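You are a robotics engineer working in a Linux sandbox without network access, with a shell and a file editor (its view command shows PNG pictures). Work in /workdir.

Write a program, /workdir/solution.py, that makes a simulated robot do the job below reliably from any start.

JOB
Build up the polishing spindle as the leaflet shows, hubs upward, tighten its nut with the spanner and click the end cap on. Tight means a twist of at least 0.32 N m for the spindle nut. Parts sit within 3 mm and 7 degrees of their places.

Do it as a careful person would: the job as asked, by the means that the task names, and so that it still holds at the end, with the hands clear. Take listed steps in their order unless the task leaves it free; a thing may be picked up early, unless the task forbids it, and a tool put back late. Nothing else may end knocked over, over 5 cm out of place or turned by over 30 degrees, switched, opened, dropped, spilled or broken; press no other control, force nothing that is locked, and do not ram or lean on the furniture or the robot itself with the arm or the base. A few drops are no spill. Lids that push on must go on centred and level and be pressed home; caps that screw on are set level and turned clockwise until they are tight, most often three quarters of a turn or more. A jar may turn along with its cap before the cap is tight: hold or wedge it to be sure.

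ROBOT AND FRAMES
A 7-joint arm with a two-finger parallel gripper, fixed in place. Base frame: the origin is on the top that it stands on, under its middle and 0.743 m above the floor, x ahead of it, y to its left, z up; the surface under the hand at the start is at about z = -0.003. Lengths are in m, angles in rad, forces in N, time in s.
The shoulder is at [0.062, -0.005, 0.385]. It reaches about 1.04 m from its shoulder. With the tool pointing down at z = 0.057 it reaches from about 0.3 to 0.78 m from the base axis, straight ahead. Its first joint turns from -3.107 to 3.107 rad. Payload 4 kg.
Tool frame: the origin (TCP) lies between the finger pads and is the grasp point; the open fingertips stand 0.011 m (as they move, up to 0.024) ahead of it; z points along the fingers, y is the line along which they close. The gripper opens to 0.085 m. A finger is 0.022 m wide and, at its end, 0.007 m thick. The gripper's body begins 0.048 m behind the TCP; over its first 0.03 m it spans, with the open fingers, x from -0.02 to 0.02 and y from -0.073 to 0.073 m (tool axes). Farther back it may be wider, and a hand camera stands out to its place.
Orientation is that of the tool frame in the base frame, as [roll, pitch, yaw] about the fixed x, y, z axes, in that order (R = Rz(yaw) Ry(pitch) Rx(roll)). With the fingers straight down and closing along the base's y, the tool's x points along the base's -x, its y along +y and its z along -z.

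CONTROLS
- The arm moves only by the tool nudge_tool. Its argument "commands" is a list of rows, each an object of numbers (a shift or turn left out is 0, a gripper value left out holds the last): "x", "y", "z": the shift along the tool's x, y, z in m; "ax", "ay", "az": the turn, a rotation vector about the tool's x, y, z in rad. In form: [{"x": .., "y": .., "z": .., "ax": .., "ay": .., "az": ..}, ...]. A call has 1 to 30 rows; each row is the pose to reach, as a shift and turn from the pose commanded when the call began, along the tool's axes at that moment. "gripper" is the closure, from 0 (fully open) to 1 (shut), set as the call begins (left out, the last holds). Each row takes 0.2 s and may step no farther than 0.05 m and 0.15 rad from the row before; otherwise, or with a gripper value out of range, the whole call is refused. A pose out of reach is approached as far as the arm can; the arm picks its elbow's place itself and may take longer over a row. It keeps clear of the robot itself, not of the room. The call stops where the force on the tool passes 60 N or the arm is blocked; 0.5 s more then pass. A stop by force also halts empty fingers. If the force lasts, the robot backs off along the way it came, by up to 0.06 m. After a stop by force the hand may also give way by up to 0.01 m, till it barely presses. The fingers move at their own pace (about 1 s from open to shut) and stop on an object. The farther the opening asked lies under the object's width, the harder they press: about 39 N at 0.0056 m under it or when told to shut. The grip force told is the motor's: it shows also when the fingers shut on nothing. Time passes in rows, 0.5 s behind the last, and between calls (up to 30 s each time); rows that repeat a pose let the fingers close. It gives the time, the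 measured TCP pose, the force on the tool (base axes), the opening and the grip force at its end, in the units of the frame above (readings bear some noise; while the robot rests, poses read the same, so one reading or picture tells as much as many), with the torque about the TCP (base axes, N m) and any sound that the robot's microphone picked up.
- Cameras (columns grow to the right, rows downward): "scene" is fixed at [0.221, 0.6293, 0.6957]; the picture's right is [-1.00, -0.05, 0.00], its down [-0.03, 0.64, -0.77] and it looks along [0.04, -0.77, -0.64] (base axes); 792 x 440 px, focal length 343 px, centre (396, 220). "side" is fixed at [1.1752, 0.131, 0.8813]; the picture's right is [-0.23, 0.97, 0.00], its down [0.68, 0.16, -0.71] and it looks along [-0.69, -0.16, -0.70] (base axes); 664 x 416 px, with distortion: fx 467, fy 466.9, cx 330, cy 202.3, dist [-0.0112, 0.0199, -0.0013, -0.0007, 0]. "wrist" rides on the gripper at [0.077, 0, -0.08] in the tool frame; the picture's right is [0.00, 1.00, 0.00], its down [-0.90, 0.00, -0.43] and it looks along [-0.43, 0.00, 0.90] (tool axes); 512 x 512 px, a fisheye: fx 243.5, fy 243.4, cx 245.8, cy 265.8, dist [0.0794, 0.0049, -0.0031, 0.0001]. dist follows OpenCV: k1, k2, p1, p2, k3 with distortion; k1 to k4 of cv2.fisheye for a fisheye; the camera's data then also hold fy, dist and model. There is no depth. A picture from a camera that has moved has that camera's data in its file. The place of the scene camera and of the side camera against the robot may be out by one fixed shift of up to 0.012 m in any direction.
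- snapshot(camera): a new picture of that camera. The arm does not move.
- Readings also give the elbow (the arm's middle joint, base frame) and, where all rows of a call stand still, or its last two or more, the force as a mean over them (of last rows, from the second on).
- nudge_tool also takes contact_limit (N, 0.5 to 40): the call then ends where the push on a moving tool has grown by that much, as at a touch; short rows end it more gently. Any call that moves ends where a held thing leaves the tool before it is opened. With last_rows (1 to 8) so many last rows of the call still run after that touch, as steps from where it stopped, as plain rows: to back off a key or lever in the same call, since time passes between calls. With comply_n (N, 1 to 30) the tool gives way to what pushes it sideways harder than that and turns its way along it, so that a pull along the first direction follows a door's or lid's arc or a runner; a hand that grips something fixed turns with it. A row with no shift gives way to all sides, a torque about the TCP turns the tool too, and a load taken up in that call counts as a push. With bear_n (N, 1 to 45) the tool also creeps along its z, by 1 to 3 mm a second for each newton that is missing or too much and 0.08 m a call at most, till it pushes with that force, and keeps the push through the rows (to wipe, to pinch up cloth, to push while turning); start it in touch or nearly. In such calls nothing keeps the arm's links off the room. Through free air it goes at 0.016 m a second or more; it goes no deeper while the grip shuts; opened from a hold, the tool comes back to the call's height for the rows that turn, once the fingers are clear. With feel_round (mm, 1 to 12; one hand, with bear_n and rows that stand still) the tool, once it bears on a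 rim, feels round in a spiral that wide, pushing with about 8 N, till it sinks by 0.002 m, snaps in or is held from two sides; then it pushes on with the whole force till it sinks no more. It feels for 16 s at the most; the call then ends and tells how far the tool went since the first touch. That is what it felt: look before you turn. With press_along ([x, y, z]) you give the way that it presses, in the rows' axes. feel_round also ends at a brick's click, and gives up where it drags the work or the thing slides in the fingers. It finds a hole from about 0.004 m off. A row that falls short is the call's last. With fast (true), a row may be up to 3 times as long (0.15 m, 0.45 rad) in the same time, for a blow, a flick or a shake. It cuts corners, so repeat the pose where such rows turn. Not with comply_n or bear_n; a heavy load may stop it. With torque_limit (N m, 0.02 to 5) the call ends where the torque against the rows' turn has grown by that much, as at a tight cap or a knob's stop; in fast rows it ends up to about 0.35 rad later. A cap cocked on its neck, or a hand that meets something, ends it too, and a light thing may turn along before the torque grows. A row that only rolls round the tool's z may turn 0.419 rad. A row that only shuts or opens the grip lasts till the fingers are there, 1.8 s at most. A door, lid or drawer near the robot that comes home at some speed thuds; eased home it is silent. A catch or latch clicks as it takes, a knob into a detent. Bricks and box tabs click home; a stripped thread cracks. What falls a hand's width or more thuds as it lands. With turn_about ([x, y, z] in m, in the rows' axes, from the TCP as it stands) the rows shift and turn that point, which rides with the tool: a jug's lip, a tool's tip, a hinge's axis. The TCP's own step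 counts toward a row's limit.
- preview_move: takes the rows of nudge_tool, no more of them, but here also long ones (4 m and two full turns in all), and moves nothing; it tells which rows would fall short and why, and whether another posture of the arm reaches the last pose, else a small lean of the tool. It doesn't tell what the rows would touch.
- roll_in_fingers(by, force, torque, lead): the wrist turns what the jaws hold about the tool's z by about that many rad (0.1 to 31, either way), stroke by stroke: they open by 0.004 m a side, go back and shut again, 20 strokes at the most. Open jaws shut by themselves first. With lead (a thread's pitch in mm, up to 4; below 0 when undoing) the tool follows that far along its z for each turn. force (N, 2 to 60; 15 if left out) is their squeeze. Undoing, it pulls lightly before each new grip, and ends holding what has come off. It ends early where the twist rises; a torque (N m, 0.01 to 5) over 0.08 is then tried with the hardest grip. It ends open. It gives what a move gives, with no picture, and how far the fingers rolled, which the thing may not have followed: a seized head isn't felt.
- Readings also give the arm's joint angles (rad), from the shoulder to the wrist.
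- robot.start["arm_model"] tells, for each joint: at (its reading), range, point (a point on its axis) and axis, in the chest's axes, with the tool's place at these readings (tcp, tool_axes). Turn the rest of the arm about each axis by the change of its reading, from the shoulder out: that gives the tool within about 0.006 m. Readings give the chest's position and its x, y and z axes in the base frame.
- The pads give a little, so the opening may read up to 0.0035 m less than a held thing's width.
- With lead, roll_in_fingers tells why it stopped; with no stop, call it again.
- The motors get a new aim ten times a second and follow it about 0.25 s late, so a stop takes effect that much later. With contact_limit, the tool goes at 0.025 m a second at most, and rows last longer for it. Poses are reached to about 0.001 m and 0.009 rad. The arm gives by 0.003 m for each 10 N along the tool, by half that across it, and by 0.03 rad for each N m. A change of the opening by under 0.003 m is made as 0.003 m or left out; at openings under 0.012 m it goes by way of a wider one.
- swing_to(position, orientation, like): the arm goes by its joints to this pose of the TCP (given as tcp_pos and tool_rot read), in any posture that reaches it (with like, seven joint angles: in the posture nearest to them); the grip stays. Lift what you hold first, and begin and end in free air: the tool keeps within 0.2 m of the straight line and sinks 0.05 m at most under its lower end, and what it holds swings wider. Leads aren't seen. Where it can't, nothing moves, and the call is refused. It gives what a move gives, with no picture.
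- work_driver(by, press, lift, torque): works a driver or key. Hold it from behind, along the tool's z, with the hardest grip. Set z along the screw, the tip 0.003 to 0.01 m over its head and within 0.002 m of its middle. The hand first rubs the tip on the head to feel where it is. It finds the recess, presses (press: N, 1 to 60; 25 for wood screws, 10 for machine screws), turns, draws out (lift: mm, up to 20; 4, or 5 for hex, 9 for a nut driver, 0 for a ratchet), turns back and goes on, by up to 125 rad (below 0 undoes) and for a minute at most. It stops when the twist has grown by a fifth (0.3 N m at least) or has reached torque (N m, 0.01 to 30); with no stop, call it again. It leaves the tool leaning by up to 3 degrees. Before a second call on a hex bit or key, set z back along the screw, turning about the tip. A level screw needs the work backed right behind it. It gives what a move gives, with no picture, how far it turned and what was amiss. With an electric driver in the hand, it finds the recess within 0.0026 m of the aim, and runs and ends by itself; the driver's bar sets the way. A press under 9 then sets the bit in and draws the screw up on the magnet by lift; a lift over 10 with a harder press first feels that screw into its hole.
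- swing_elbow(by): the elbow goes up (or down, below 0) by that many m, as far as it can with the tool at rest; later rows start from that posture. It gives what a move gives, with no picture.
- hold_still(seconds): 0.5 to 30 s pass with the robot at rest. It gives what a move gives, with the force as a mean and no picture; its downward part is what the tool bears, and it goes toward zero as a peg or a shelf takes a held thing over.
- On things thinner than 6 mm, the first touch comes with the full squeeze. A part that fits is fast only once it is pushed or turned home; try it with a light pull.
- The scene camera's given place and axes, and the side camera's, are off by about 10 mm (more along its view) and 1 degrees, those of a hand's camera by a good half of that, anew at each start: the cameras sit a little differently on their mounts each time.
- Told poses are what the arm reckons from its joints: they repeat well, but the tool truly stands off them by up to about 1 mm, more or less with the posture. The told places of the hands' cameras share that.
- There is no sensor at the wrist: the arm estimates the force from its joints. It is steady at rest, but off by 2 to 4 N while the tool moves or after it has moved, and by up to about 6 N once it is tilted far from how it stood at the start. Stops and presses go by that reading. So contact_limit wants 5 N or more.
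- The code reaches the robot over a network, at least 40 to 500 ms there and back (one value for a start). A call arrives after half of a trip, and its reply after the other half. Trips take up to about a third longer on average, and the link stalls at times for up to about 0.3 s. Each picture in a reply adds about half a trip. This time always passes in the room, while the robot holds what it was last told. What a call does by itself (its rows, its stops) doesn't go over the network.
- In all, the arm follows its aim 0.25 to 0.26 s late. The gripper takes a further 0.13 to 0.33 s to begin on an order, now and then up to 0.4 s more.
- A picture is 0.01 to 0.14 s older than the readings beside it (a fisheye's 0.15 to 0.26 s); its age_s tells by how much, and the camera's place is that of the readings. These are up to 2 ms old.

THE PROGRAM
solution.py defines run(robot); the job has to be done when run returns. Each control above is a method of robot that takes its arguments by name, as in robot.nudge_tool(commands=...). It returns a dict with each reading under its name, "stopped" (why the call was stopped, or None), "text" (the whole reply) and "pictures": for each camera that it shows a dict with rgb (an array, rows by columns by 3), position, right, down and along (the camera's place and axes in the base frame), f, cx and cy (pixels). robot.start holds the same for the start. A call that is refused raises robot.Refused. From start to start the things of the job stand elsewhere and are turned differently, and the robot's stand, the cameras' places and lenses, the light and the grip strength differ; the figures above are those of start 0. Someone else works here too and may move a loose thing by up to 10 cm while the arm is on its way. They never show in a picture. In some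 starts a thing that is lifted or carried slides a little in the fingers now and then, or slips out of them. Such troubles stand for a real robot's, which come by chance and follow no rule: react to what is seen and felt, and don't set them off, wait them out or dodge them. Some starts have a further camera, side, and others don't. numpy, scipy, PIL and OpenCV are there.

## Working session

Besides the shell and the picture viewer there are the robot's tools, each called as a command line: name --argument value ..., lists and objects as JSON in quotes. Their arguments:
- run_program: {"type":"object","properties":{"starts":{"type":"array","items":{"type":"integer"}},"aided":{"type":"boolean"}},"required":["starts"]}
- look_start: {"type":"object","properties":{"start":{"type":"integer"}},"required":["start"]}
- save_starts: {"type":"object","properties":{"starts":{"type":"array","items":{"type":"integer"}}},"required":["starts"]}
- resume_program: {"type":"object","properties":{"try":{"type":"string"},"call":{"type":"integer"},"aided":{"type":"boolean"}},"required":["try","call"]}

Start 0 reads:
t: 0.0
tcp_pos: [0.3323, 0.1766, 0.5095]
tool_rot: [-3.142, 0.0, -3.141]
wrist_force: [0.0, 0.0, 0.0]
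ft_torque: [0.0, 0.0, 0.0]
opening: 0.0853
grip_force: 0.0
joint angles: [0.379, 0.031, -0.202, 1.497, 0.007, 1.614, 2.562]
elbow: [0.0728, -0.0009, 0.8052]
chest position: [-0.0, -0.0, 0.3848]
chest axes: [[1.0, -0.0004, 0.0], [0.0004, 1.0, 0.0], [0.0, 0.0, 1.0]]
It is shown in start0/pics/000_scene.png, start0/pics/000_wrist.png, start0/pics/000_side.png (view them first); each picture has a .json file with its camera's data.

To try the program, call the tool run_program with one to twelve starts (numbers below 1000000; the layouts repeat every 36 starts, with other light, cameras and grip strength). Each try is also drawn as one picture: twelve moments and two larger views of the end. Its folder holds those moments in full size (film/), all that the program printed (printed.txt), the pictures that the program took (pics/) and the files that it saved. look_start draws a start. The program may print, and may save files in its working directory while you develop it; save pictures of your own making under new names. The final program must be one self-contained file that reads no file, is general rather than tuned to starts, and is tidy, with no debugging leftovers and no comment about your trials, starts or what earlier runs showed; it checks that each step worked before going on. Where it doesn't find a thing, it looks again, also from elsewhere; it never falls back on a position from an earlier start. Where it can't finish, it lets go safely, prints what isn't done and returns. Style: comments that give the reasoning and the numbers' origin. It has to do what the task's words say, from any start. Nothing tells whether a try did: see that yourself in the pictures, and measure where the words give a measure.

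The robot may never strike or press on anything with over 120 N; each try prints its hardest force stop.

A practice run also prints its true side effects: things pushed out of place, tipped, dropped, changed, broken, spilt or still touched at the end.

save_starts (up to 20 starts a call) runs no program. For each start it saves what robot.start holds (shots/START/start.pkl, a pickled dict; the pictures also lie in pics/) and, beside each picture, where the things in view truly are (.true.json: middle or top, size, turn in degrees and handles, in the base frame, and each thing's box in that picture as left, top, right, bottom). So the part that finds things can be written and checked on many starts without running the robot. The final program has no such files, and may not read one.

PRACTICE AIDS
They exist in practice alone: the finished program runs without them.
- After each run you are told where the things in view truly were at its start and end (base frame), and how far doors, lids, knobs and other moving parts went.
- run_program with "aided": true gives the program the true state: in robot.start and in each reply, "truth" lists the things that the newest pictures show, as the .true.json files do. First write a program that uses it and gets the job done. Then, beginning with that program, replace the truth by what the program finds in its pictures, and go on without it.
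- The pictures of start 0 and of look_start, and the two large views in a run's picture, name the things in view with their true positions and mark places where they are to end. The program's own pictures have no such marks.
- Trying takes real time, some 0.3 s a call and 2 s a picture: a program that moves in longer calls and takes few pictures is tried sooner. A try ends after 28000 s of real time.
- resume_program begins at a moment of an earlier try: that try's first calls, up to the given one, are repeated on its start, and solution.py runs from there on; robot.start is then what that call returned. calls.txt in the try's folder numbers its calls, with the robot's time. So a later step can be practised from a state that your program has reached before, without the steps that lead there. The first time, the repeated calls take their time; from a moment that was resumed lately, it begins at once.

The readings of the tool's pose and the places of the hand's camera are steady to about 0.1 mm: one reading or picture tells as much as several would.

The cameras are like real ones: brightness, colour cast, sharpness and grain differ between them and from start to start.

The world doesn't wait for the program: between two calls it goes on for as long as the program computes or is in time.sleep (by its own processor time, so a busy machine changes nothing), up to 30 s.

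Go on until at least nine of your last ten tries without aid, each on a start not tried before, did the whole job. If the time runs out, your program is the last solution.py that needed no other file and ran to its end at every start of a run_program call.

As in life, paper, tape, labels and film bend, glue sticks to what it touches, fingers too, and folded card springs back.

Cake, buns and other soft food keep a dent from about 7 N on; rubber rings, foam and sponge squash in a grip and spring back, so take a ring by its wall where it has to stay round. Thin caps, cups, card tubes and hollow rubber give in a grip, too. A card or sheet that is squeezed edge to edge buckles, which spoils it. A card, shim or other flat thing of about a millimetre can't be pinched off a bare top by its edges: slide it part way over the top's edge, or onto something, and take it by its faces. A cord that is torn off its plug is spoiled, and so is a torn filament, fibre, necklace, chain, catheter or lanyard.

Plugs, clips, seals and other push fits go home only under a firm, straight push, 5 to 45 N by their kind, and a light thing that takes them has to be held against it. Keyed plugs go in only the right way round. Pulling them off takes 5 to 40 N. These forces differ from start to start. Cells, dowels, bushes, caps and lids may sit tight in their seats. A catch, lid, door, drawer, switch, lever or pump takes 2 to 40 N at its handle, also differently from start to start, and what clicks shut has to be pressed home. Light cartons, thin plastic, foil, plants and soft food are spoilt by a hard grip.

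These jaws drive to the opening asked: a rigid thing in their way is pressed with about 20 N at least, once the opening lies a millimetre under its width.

```bash
cd /workdir; ls -laR . | head -50; cat start0/pics/*.json; nproc; free -g; python -c "import cv2, scipy, numpy; print(cv2.__version__, scipy.__version__, numpy.__version__)"; pip list 2>/dev/null
```

```text
.:
total 16
drwxr-xr-x  4 agent agent 4096 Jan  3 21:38 .
drwxr-xr-x 22 root  root  4096 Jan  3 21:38 ..
drwxr-xr-x  2 agent agent 4096 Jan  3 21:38 pics
drwxr-xr-x  3 agent agent 4096 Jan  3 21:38 start0

./pics:
total 8
drwxr-xr-x 2 agent agent 4096 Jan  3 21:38 .
drwxr-xr-x 4 agent agent 4096 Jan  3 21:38 ..

./start0:
total 12
drwxr-xr-x 3 agent agent 4096 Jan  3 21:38 .
drwxr-xr-x 4 agent agent 4096 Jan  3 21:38 ..
drwxr-xr-x 2 agent agent 4096 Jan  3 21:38 pics

./start0/pics:
total 1248
drwxr-xr-x 2 agent agent   4096 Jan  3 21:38 .
drwxr-xr-x 3 agent agent   4096 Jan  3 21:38 ..
-rw-r--r-- 1 agent agent    198 Jan  1  1970 000_scene.json
-rw-r--r-- 1 agent agent 488489 Jan  1  1970 000_scene.png
-rw-r--r-- 1 agent agent    276 Jan  1  1970 000_side.json
-rw-r--r-- 1 agent agent 366513 Jan  1  1970 000_side.png
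-rw-r--r-- 1 agent agent    268 Jan  1  1970 000_wrist.json
-rw-r--r-- 1 agent agent 393377 Jan  1  1970 000_wrist.png
{"position": [0.221, 0.6293, 0.6957], "right": [-0.9988, -0.0487, 0.0], "down": [-0.0312, 0.6415, -0.7664], "along": [0.0373, -0.7655, -0.6423], "f": 342.6, "cx": 396.0, "cy": 220.0, "age_s": 0.047}{"position": [1.1752, 0.131, 0.8813], "right": [-0.228, 0.9737, 0.0], "down": [0.6821, 0.1598, -0.7136], "along": [-0.6948, -0.1627, -0.7006], "f": 467.0, "cx": 330.0, "cy": 202.3, "fy": 466.9, "dist": [-0.0112, 0.0199, -0.0013, -0.0007, 0], "model": "radial", "age_s": 0.021}{"position": [0.2547, 0.1768, 0.5909], "right": [0.0018, 1.0, 0.0], "down": [0.9035, -0.0017, 0.4286], "along": [0.4286, -0.0008, -0.9035], "f": 243.5, "cx": 245.8, "cy": 265.8, "fy": 243.4, "dist": [0.0794, 0.0049, -0.0031, 0.0001], "model": "fisheye", "age_s": 0.19}2
               total        used        free      shared  buff/cache   available
Mem:               3           0           3           0           0           3
Swap:              0           0           0
4.12.0 1.16.1 2.3.5
```

View /workdir/start0/pics/000_scene.png

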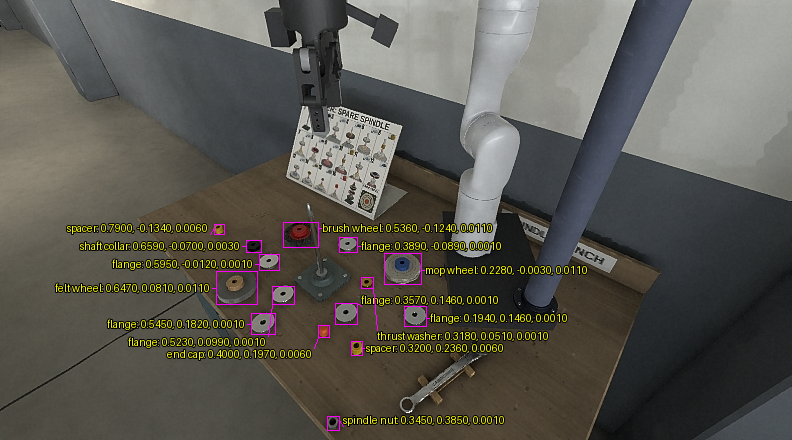

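View /workdir/start0/pics/000_wrist.png

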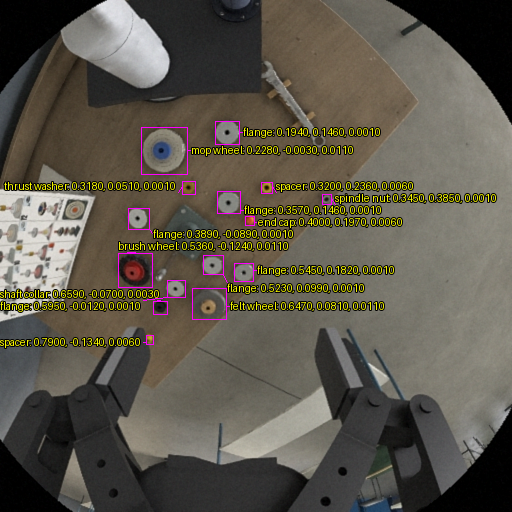

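View /workdir/start0/pics/000_side.png

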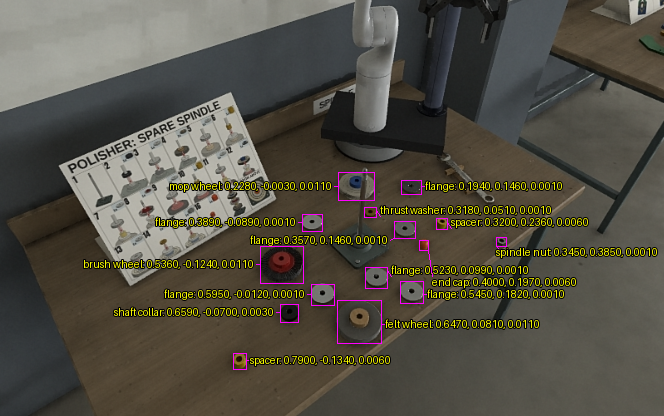

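save_starts --starts '[0,1,2,3,4,5,6,7,8,9,10,11,12,13,14,15,16,17,18,19]'

```text
shots/0: start.pkl, pics/000_scene.true.json, pics/000_wrist.true.json, pics/000_side.true.json
shots/1: start.pkl, pics/000_scene.true.json, pics/000_wrist.true.json, pics/000_side.true.json
shots/2: start.pkl, pics/000_scene.true.json, pics/000_wrist.true.json, pics/000_side.true.json
shots/3: start.pkl, pics/000_scene.true.json, pics/000_wrist.true.json, pics/000_side.true.json
shots/4: start.pkl, pics/000_scene.true.json, pics/000_wrist.true.json, pics/000_side.true.json
shots/5: start.pkl, pics/000_scene.true.json, pics/000_wrist.true.json, pics/000_side.true.json
shots/6: start.pkl, pics/000_scene.true.json, pics/000_wrist.true.json, pics/000_side.true.json
shots/7: start.pkl, pics/000_scene.true.json, pics/000_wrist.true.json, pics/000_side.true.json
shots/8: start.pkl, pics/000_scene.true.json, pics/000_wrist.true.json, pics/000_side.true.json
shots/9: start.pkl, pics/000_scene.true.json, pics/000_wrist.true.json, pics/000_side.true.json
shots/10: start.pkl, pics/000_scene.true.json, pics/000_wrist.true.json, pics/000_side.true.json
shots/11: start.pkl, pics/000_scene.true.json, pics/000_wrist.true.json, pics/000_side.true.json
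shots/12: start.pkl, pics/000_scene.true.json, pics/000_wrist.true.json, pics/000_side.true.json
shots/13: start.pkl, pics/000_scene.true.json, pics/000_wrist.true.json, pics/000_side.true.json
shots/14: start.pkl, pics/000_scene.true.json, pics/000_wrist.true.json, pics/000_side.true.json
shots/15: start.pkl, pics/000_scene.true.json, pics/000_wrist.true.json, pics/000_side.true.json
shots/16: start.pkl, pics/000_scene.true.json, pics/000_wrist.true.json, pics/000_side.true.json
shots/17: start.pkl, pics/000_scene.true.json, pics/000_wrist.true.json, pics/000_side.true.json
shots/18: start.pkl, pics/000_scene.true.json, pics/000_wrist.true.json, pics/000_side.true.json
shots/19: start.pkl, pics/000_scene.true.json, pics/000_wrist.true.json, pics/000_side.true.json
```

```bash
cd /workdir; ls -R shots | head -30; cat shots/0/pics/*scene*.true.json; python -c "
import pickle
d=pickle.load(open('shots/0/start.pkl','rb'))
for k,v in d.items():
    if k!='pictures': print(k,v)
for k,v in d['pictures'].items(): print(k,{a:b for a,b in v.items() if a!='rgb'})
"
```

```text
shots:
0
1
10
11
12
13
14
15
16
17
18
19
2
3
4
5
6
7
8
9

shots/0:
pics
start.pkl

shots/0/pics:
000_scene.json
000_scene.png
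000_scene.true.json
{"time_s": 0.0, "things": [{"name": "shaft collar", "centre": [0.659, -0.07, 0.003], "size": [0.038, 0.036, 0.012], "yaw": 132.0, "tilt": 0, "foot_top_z": [-0.003, 0.009], "box": [246, 240, 261, 252]}, {"name": "flange", "centre": [0.595, -0.012, 0.001], "size": [0.052, 0.049, 0.009], "yaw": 62.0, "tilt": 0, "foot_top_z": [-0.003, 0.006], "box": [259, 254, 279, 270]}, {"name": "felt wheel", "centre": [0.647, 0.081, 0.011], "size": [0.096, 0.096, 0.028], "yaw": -141.0, "tilt": 0, "foot_top_z": [-0.003, 0.025], "box": [216, 271, 257, 304]}, {"name": "flange", "centre": [0.357, 0.146, 0.001], "size": [0.052, 0.049, 0.009], "yaw": 112.0, "tilt": 0, "foot_top_z": [-0.003, 0.006], "box": [335, 303, 357, 324]}, {"name": "spacer", "centre": [0.79, -0.134, 0.006], "size": [0.024, 0.023, 0.018], "yaw": -130.0, "tilt": 0, "foot_top_z": [-0.003, 0.015], "box": [214, 224, 224, 234]}, {"name": "flange", "centre": [0.545, 0.182, 0.001], "size": [0.052, 0.049, 0.009], "yaw": 144.0, "tilt": 0, "foot_top_z": [-0.003, 0.006], "box": [251, 313, 275, 334]}, {"name": "brush wheel", "centre": [0.536, -0.124, 0.011], "size": [0.1, 0.1, 0.028], "yaw": 42.0, "tilt": 0, "foot_top_z": [-0.003, 0.025], "box": [283, 222, 318, 247]}, {"name": "flange", "centre": [0.194, 0.146, 0.001], "size": [0.052, 0.049, 0.009], "yaw": 159.0, "tilt": 0, "foot_top_z": [-0.003, 0.006], "box": [404, 306, 426, 326]}, {"name": "spacer", "centre": [0.32, 0.236, 0.006], "size": [0.024, 0.023, 0.018], "yaw": 6.0, "tilt": 0, "foot_top_z": [-0.003, 0.015], "box": [351, 341, 362, 355]}, {"name": "flange", "centre": [0.389, -0.089, 0.001], "size": [0.052, 0.049, 0.009], "yaw": 172.0, "tilt": 0, "foot_top_z": [-0.003, 0.006], "box": [339, 237, 357, 252]}, {"name": "mop wheel", "centre": [0.228, -0.003, 0.011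], "size": [0.1, 0.1, 0.028], "yaw": -122.0, "tilt": 0, "foot_top_z": [-0.003, 0.025], "box": [384, 253, 421, 284]}, {"name": "flange", "centre": [0.523, 0.099, 0.001], "size": [0.052, 0.049, 0.009], "yaw": -124.0, "tilt": 0, "foot_top_z": [-0.003, 0.006], "box": [272, 286, 294, 304]}, {"name": "thrust washer", "centre": [0.318, 0.051, 0.001], "size": [0.03, 0.029, 0.008], "yaw": 163.0, "tilt": 0, "foot_top_z": [-0.003, 0.005], "box": [361, 277, 373, 288]}, {"name": "spindle nut", "centre": [0.345, 0.385, 0.001], "size": [0.019, 0.022, 0.01], "yaw": 162.0, "tilt": 0, "foot_top_z": [-0.003, 0.006], "box": [327, 416, 339, 430]}, {"name": "end cap", "centre": [0.4, 0.197, 0.006], "size": [0.022, 0.022, 0.019], "yaw": 102.0, "tilt": 0, "foot_top_z": [-0.003, 0.016], "box": [318, 325, 329, 337]}]}stopped None
text t: 0.0
tcp_pos: [0.3323, 0.1766, 0.5095]
tool_rot: [-3.142, 0.0, -3.141]
wrist_force: [0.0, 0.0, 0.0]
ft_torque: [0.0, 0.0, 0.0]
opening: 0.0853
grip_force: 0.0
joint angles: [0.379, 0.031, -0.202, 1.497, 0.007, 1.614, 2.562]
elbow: [0.0728, -0.0009, 0.8052]
chest position: [-0.0, -0.0, 0.3848]
chest axes: [[1.0, -0.0004, 0.0], [0.0004, 1.0, 0.0], [0.0, 0.0, 1.0]]
t 0.0
tcp_pos [0.3323, 0.1766, 0.5095]
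tool_rot [-3.142, 0.0, -3.141]
wrist_force [0.0, 0.0, 0.0]
ft_torque [0.0, 0.0, 0.0]
opening 0.0853
grip_force 0.0
joint angles [0.379, 0.031, -0.202, 1.497, 0.007, 1.614, 2.562]
elbow [0.0728, -0.0009, 0.8052]
chest position [-0.0, -0.0, 0.3848]
chest axes [[1.0, -0.0004, 0.0], [0.0004, 1.0, 0.0], [0.0, 0.0, 1.0]]
arm_model {'at': [0.37786, 0.03107, -0.20176, 1.49697, 0.00628, 1.61408, 2.56214], 'range': [[-3.05433, 3.05433], [-2.19911, 2.19911], [-3.05433, 3.05433], [0.03491, 2.53073], [-3.05433, 3.05433], [-2.04204, 2.04204], [-3.05433, 3.05433]], 'point': [[0.06, 0.0, -0.1283], [0.062, -0.005, 0.0], [0.0704, -0.0085, 0.2103], [0.073, -0.0008, 0.4206], [0.2438, 0.1186, 0.4297], [0.3323, 0.1766, 0.4343], [0.3322, 0.1768, 0.2668]], 'axis': [[0.0, 0.0, 1.0], [-0.369, 0.9294, 0.0], [-0.0289, -0.0115, -0.9995], [-0.5476, 0.8367, 0.0062], [-0.8361, -0.5469, -0.0433], [-0.5474, 0.8369, 0.0], [-0.0001, 0.0, 1.0]], 'slides': [False, False, False, False, False, False, False], 'tcp': [0.3322, 0.1768, 0.1248], 'tool_axes': [[-1.0, 0.0003, -0.0001], [0.0003, 1.0, 0.0], [0.0001, 0.0, -1.0]]}
scene {'position': array([0.221 , 0.6293, 0.6957]), 'right': array([-0.9988, -0.0487,  0.    ]), 'down': array([-0.0312,  0.6415, -0.7664]), 'along': array([ 0.0373, -0.7655, -0.6423]), 'f': 342.6, 'cx': 396.0, 'cy': 220.0, 'age_s': 0.047}
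wrist {'position': array([0.2547, 0.1768, 0.5909]), 'right': array([0.0018, 1.    , 0.    ]), 'down': array([ 0.9035, -0.0017,  0.4286]), 'along': array([ 4.286e-01, -8.000e-04, -9.035e-01]), 'f': 243.5, 'cx': 245.8, 'cy': 265.8, 'fy': 243.4, 'dist': array([ 0.0794,  0.0049, -0.0031,  0.0001]), 'model': 'fisheye', 'age_s': 0.19}
side {'position': array([1.1752, 0.131 , 0.8813]), 'right': array([-0.228 ,  0.9737,  0.    ]), 'down': array([ 0.6821,  0.1598, -0.7136]), 'along': array([-0.6948, -0.1627, -0.7006]), 'f': 467.0, 'cx': 330.0, 'cy': 202.3, 'fy': 466.9, 'dist': array([-0.0112,  0.0199, -0.0013, -0.0007,  0.    ]), 'model': 'radial', 'age_s': 0.021}
```

save_starts --starts '[20,21,22,23,24,25,26,27,28,29,30,31,32,33,34,35]'

```text
shots/20: start.pkl, pics/000_scene.true.json, pics/000_wrist.true.json, pics/000_side.true.json
shots/21: start.pkl, pics/000_scene.true.json, pics/000_wrist.true.json, pics/000_side.true.json
shots/22: start.pkl, pics/000_scene.true.json, pics/000_wrist.true.json, pics/000_side.true.json
shots/23: start.pkl, pics/000_scene.true.json, pics/000_wrist.true.json, pics/000_side.true.json
shots/24: start.pkl, pics/000_scene.true.json, pics/000_wrist.true.json, pics/000_side.true.json
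shots/25: start.pkl, pics/000_scene.true.json, pics/000_wrist.true.json, pics/000_side.true.json
shots/26: start.pkl, pics/000_scene.true.json, pics/000_wrist.true.json, pics/000_side.true.json
shots/27: start.pkl, pics/000_scene.true.json, pics/000_wrist.true.json, pics/000_side.true.json
shots/28: start.pkl, pics/000_scene.true.json, pics/000_wrist.true.json, pics/000_side.true.json
shots/29: start.pkl, pics/000_scene.true.json, pics/000_wrist.true.json, pics/000_side.true.json
shots/30: start.pkl, pics/000_scene.true.json, pics/000_wrist.true.json, pics/000_side.true.json
shots/31: start.pkl, pics/000_scene.true.json, pics/000_wrist.true.json, pics/000_side.true.json
shots/32: start.pkl, pics/000_scene.true.json, pics/000_wrist.true.json, pics/000_side.true.json
shots/33: start.pkl, pics/000_scene.true.json, pics/000_wrist.true.json, pics/000_side.true.json
shots/34: start.pkl, pics/000_scene.true.json, pics/000_wrist.true.json, pics/000_side.true.json
shots/35: start.pkl, pics/000_scene.true.json, pics/000_wrist.true.json, pics/000_side.true.json
```

```bash
cd /workdir; mkdir -p tmp; cat > mont.py <<'E'
import sys,cv2,numpy as np
def mont(ims,cols,w=None,labels=None):
    H=max(i.shape[0] for i in ims);W=max(i.shape[1] for i in ims)
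    rows=(len(ims)+cols-1)//cols
    o=np.zeros((rows*H,cols*W,3),np.uint8)
    for k,i in enumerate(ims):
        if i.ndim==2:i=cv2.cvtColor(i,cv2.COLOR_GRAY2BGR)
        i=i.copy()
        if labels: cv2.putText(i,str(labels[k]),(3,14),0,0.5,(0,255,255),1)
        o[k//cols*H:k//cols*H+i.shape[0],k%cols*W:k%cols*W+i.shape[1]]=i
    if w: o=cv2.resize(o,None,fx=w/o.shape[1],fy=w/o.shape[1],interpolation=cv2.INTER_AREA if w<o.shape[1] else cv2.INTER_CUBIC)
    return o
if __name__=='__main__':
    out,cols,w=sys.argv[1],int(sys.argv[2]),int(sys.argv[3])
    fs=sys.argv[4:]
    cv2.imwrite(out,mont([cv2.imread(f) for f in fs],cols,w or None,[f[-28:] for f in fs]))
E
python mont.py tmp/a.png 3 2000 $(for i in 0 1 2 3 4 5 6 7 8 9 10 11; do echo shots/$i/pics/000_scene.png; done)
python mont.py tmp/b.png 4 2000 $(for i in 0 1 2 3 4 5 6 7 8 9 10 11; do echo shots/$i/pics/000_wrist.png; done)
```

```text
(no output)
```

View /workdir/tmp/a.png

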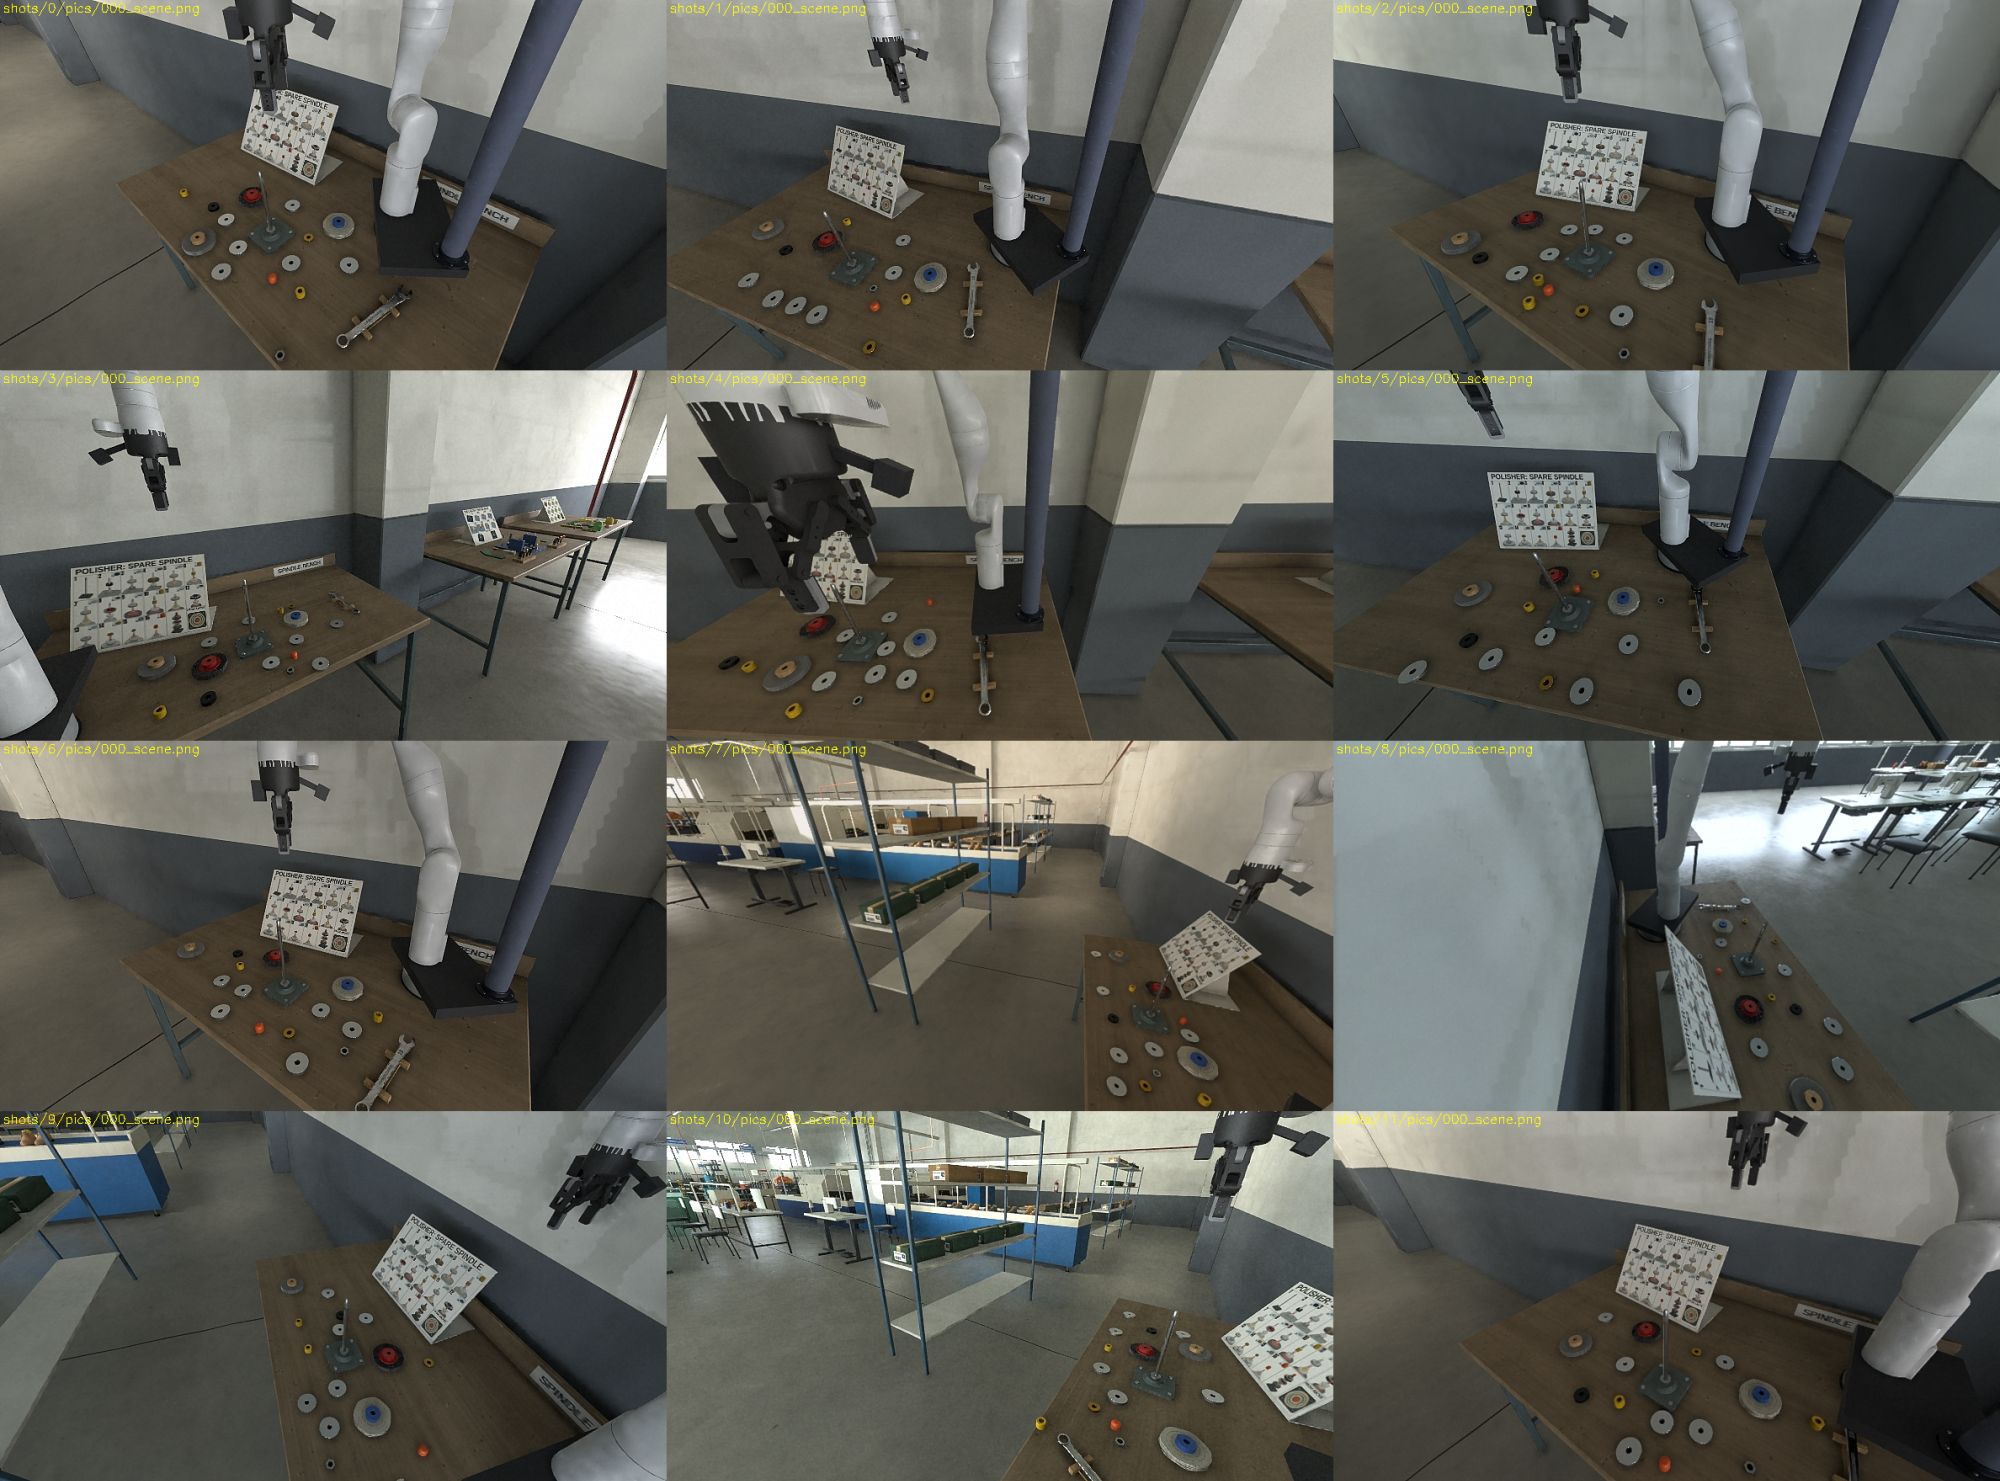

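View /workdir/tmp/b.png

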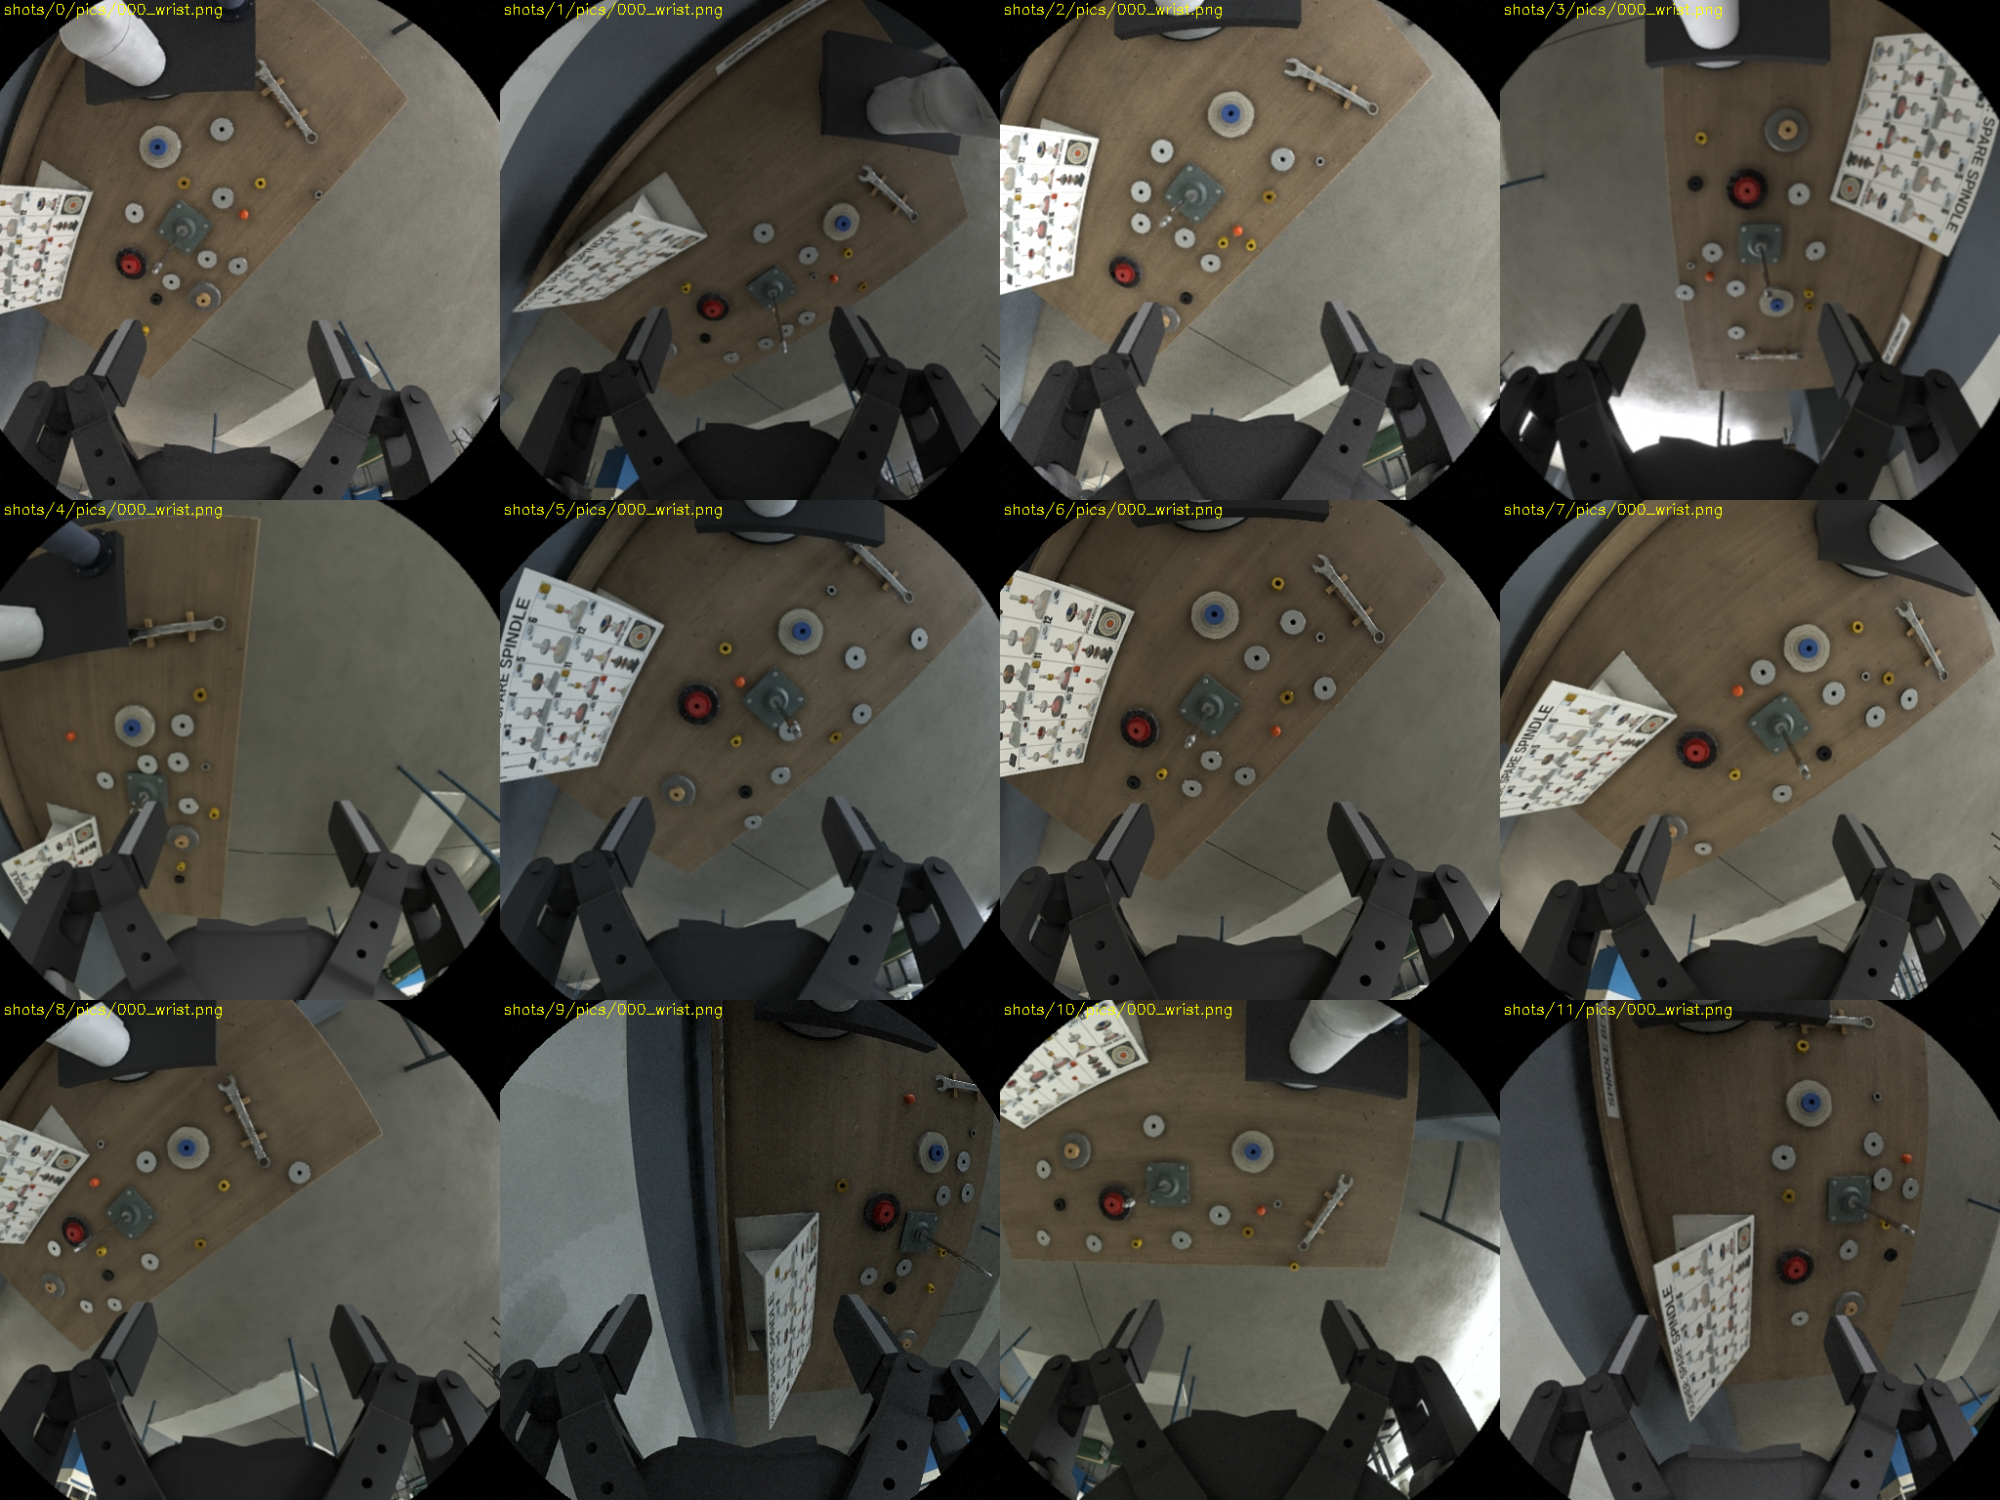

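```bash
cd /workdir; cat > tab.py <<'E'
import json,pickle,glob,numpy as np,collections,cv2
from mont import mont
sz=collections.defaultdict(set)
ims=[]
for s in range(36):
    d=pickle.load(open(f'shots/{s}/start.pkl','rb'))
    T={}
    for f in glob.glob(f'shots/{s}/pics/*.true.json'):
        for t in json.load(open(f))['things']:
            T[(t['name'],tuple(t['centre']))]=t
    for t in T.values(): sz[t['name']].add(tuple(t['size'])+(t['tilt'],))
    P=np.array([t['centre'] for t in T.values()])
    r=np.hypot(P[:,0]-.06,P[:,1])
    w=d['pictures']['wrist']
    print(s,len(T),d['tcp_pos'],d['tool_rot'],'z',set(t['foot_top_z'][0] for t in T.values()),'r %.2f-%.2f'%(r.min(),r.max()),'az %d %d'%tuple(np.degrees(np.arctan2(P[:,1],P[:,0]-.06))[[np.argmin(np.arctan2(P[:,1],P[:,0]-.06)),np.argmax(np.arctan2(P[:,1],P[:,0]-.06))]]),w['f'],w['rgb'].shape,d['chest position'], list(d['pictures']))
for k,v in sz.items(): print(k,v)
E
python tab.py
```

```text
0 15 [0.3323, 0.1766, 0.5095] [-3.142, 0.0, -3.141] z {-0.003} r 0.17-0.74 az -15 53 243.5 (512, 512, 3) [-0.0, -0.0, 0.3848] ['scene', 'wrist', 'side']
1 15 [0.2425, -0.2879, 0.4952] [3.141, 0.0, 3.14] z {-0.002} r 0.27-0.92 az -44 9 243.5 (512, 512, 3) [0.0001, 0.0, 0.3848] ['scene', 'wrist', 'side']
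2 15 [0.4472, 0.1058, 0.4768] [-3.141, -0.002, 3.14] z {-0.002} r 0.25-0.79 az -20 41 243.5 (512, 512, 3) [0.0001, 0.0, 0.3848] ['scene', 'wrist', 'side']
3 15 [0.3741, 0.042, 0.4989] [-3.14, 0.0, 3.142] z {-0.002} r 0.21-0.78 az -11 37 243.5 (512, 512, 3) [0.0001, 0.0001, 0.3847] ['scene', 'wrist', 'side']
4 15 [0.2184, 0.4279, 0.4274] [3.14, 0.0, -3.141] z {-0.007} r 0.26-0.82 az -5 62 243.5 (512, 512, 3) [-0.0, -0.0001, 0.3848] ['scene', 'wrist', 'side']
5 15 [0.4231, -0.0529, 0.4667] [3.14, 0.003, -3.142] z {-0.008} r 0.21-0.76 az -19 60 243.5 (512, 512, 3) [0.0001, 0.0002, 0.3847] ['scene', 'wrist', 'side']
6 15 [0.4554, 0.0604, 0.4582] [3.14, -0.003, -3.138] z {-0.003} r 0.22-0.88 az -21 39 243.5 (512, 512, 3) [-0.0, 0.0, 0.3847] ['scene', 'wrist', 'side']
7 15 [0.379, -0.2603, 0.4372] [3.141, 0.0, 3.141] z {-0.007} r 0.17-0.87 az -40 25 243.5 (512, 512, 3) [-0.0001, -0.0, 0.3848] ['scene', 'wrist', 'side']
8 15 [0.3719, 0.2704, 0.508] [-3.14, 0.0, 3.14] z {-0.007} r 0.22-0.76 az -34 54 243.5 (512, 512, 3) [0.0001, -0.0, 0.3848] ['scene', 'wrist', 'side']
9 15 [0.4274, -0.1502, 0.4453] [-3.141, 0.0, -3.141] z {-0.007} r 0.27-0.97 az 12 68 243.5 (512, 512, 3) [0.0001, 0.0001, 0.3849] ['scene', 'wrist', 'side']
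10 15 [0.3505, -0.1372, 0.5068] [-3.142, 0.0, 3.14] z {-0.009} r 0.23-0.88 az -73 1 243.5 (512, 512, 3) [0.0, 0.0001, 0.3848] ['scene', 'wrist', 'side']
11 15 [0.4553, 0.0593, 0.464] [-3.141, -0.003, 3.14] z {-0.004} r 0.20-0.82 az 17 66 243.5 (512, 512, 3) [0.0002, -0.0, 0.3847] ['scene', 'wrist', 'side']
12 15 [0.3432, 0.3049, 0.4965] [3.14, -0.002, 3.135] z {-0.001} r 0.20-0.73 az -36 49 243.5 (512, 512, 3) [-0.0001, -0.0001, 0.3848] ['scene', 'wrist', 'side']
13 15 [0.4389, 0.1371, 0.4871] [3.141, 0.0, 3.14] z {-0.007} r 0.26-0.90 az -37 22 243.5 (512, 512, 3) [0.0001, 0.0002, 0.385] ['scene', 'wrist', 'side']
14 15 [0.4503, 0.092, 0.4684] [-3.141, 0.0, -3.14] z {-0.008} r 0.31-0.96 az 14 57 243.5 (512, 512, 3) [0.0001, -0.0, 0.3849] ['scene', 'wrist', 'side']
15 15 [0.312, 0.3612, 0.4174] [3.142, 0.0, 3.142] z {-0.009} r 0.30-0.84 az 19 73 243.5 (512, 512, 3) [0.0, 0.0, 0.3849] ['scene', 'wrist', 'side']
16 15 [0.3788, -0.2797, 0.4681] [3.14, 0.002, -3.141] z {-0.006} r 0.29-0.85 az -40 42 243.5 (512, 512, 3) [-0.0001, -0.0001, 0.3849] ['scene', 'wrist', 'side']
17 15 [0.2624, -0.2702, 0.5142] [-3.141, -0.002, 3.141] z {-0.001} r 0.28-0.86 az -39 9 243.5 (512, 512, 3) [-0.0002, -0.0, 0.3847] ['scene', 'wrist', 'side']
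18 15 [0.3886, 0.2453, 0.5028] [3.141, 0.0, 3.141] z {-0.004} r 0.33-0.94 az 8 61 243.5 (512, 512, 3) [0.0001, -0.0001, 0.3849] ['scene', 'wrist', 'side']
19 15 [0.3682, -0.2704, 0.5085] [-3.142, 0.0, -3.142] z {-0.003} r 0.24-0.91 az -32 13 243.5 (512, 512, 3) [-0.0001, 0.0, 0.3849] ['scene', 'wrist', 'side']
20 15 [0.374, -0.0456, 0.4828] [-3.141, 0.0, 3.141] z {0.0} r 0.21-0.69 az -21 55 243.5 (512, 512, 3) [0.0001, -0.0001, 0.3849] ['scene', 'wrist', 'side']
21 15 [0.364, 0.2806, 0.4578] [3.141, 0.0, -3.14] z {-0.01} r 0.28-0.89 az 10 64 243.5 (512, 512, 3) [-0.0001, -0.0002, 0.3847] ['scene', 'wrist', 'side']
22 15 [0.1728, 0.3342, 0.5048] [-3.141, 0.0, -3.141] z {-0.007} r 0.26-0.74 az 25 89 243.5 (512, 512, 3) [0.0001, 0.0002, 0.3848] ['scene', 'wrist', 'side']
23 15 [0.4424, -0.1258, 0.4637] [3.141, 0.0, -3.141] z {-0.002} r 0.22-0.84 az -32 38 243.5 (512, 512, 3) [-0.0, -0.0001, 0.385] ['scene', 'wrist', 'side']
24 15 [0.4594, -0.013, 0.4328] [-3.141, 0.0, -3.141] z {-0.007} r 0.21-0.81 az -28 40 243.5 (512, 512, 3) [0.0001, -0.0001, 0.3845] ['scene', 'wrist', 'side']
25 16 [0.3683, -0.2011, 0.4839] [-3.14, 0.0, -3.14] z {-0.001} r 0.23-0.80 az -55 50 243.5 (512, 512, 3) [-0.0001, 0.0002, 0.3847] ['scene', 'wrist', 'side']
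26 15 [0.4604, 0.2883, 0.4173] [3.141, 0.0, -3.142] z {-0.004} r 0.23-0.83 az -34 33 243.5 (512, 512, 3) [-0.0001, 0.0, 0.3848] ['scene', 'wrist', 'side']
27 15 [0.343, -0.1544, 0.5017] [3.141, 0.0, 3.14] z {-0.01} r 0.30-0.86 az -36 36 243.5 (512, 512, 3) [0.0001, 0.0001, 0.3847] ['scene', 'wrist', 'side']
28 15 [0.3765, -0.0019, 0.4806] [3.141, 0.002, -3.14] z {-0.001} r 0.23-0.82 az -35 21 243.5 (512, 512, 3) [0.0001, -0.0002, 0.3848] ['scene', 'wrist', 'side']
29 15 [0.3713, -0.2713, 0.4922] [-3.142, 0.0, -3.141] z {-0.007} r 0.30-0.87 az -56 1 243.5 (512, 512, 3) [-0.0001, 0.0, 0.3848] ['scene', 'wrist', 'side']
30 15 [0.435, -0.0903, 0.4214] [-3.141, 0.0, 3.141] z {-0.01} r 0.17-0.79 az -31 43 243.5 (512, 512, 3) [-0.0001, -0.0, 0.3847] ['scene', 'wrist', 'side']
31 15 [0.4105, 0.2082, 0.5112] [3.141, 0.0, -3.141] z {-0.008} r 0.25-0.85 az 6 73 243.5 (512, 512, 3) [0.0, -0.0002, 0.3849] ['scene', 'wrist', 'side']
32 15 [0.2188, 0.4044, 0.4373] [-3.14, 0.0, 3.141] z {-0.006} r 0.28-0.85 az 6 72 243.5 (512, 512, 3) [-0.0, 0.0002, 0.3847] ['scene', 'wrist', 'side']
33 15 [0.4885, 0.2372, 0.4377] [-3.142, 0.0, 3.142] z {-0.001} r 0.23-0.96 az 20 70 243.5 (512, 512, 3) [-0.0001, -0.0, 0.3847] ['scene', 'wrist', 'side']
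34 15 [0.3274, 0.3227, 0.4612] [3.14, 0.0, -3.14] z {-0.004} r 0.27-0.77 az 25 98 243.5 (512, 512, 3) [0.0001, -0.0, 0.3848] ['scene', 'wrist', 'side']
35 15 [0.4299, 0.1401, 0.4942] [3.14, 0.002, 3.142] z {-0.004} r 0.34-0.83 az 1 49 243.5 (512, 512, 3) [-0.0, -0.0001, 0.3849] ['scene', 'wrist', 'side']
shaft collar {(0.038, 0.036, 0.012, 0)}
flange {(0.052, 0.049, 0.009, 0)}
felt wheel {(0.096, 0.096, 0.028, 0)}
spacer {(0.024, 0.023, 0.018, 0)}
brush wheel {(0.1, 0.1, 0.028, 0)}
mop wheel {(0.1, 0.1, 0.028, 0)}
thrust washer {(0.03, 0.029, 0.008, 0)}
spindle nut {(0.019, 0.022, 0.01, 0)}
end cap {(0.022, 0.022, 0.019, 0)}
leaflet {(0.42, 0.193, 0.265, 0)}
```

look_start --start 3

```text
t: 0.0
tcp_pos: [0.3741, 0.042, 0.4989]
tool_rot: [-3.14, 0.0, 3.142]
wrist_force: [0.0, 0.0, 0.0]
ft_torque: [0.0, 0.0, 0.0]
opening: 0.0853
grip_force: 0.0
joint angles: [-1.086, 0.379, -1.709, 1.529, 0.379, 1.662, 2.545]
elbow: [0.1189, -0.138, 0.778]
chest position: [0.0001, 0.0001, 0.3847]
chest axes: [[1.0, 0.0, 0.0], [0.0, 1.0, 0.0], [0.0, 0.0, 1.0]]
pictures: runs/003_start3/pics/000_scene.png, runs/003_start3/pics/000_wrist.png, runs/003_start3/pics/000_side.png
```

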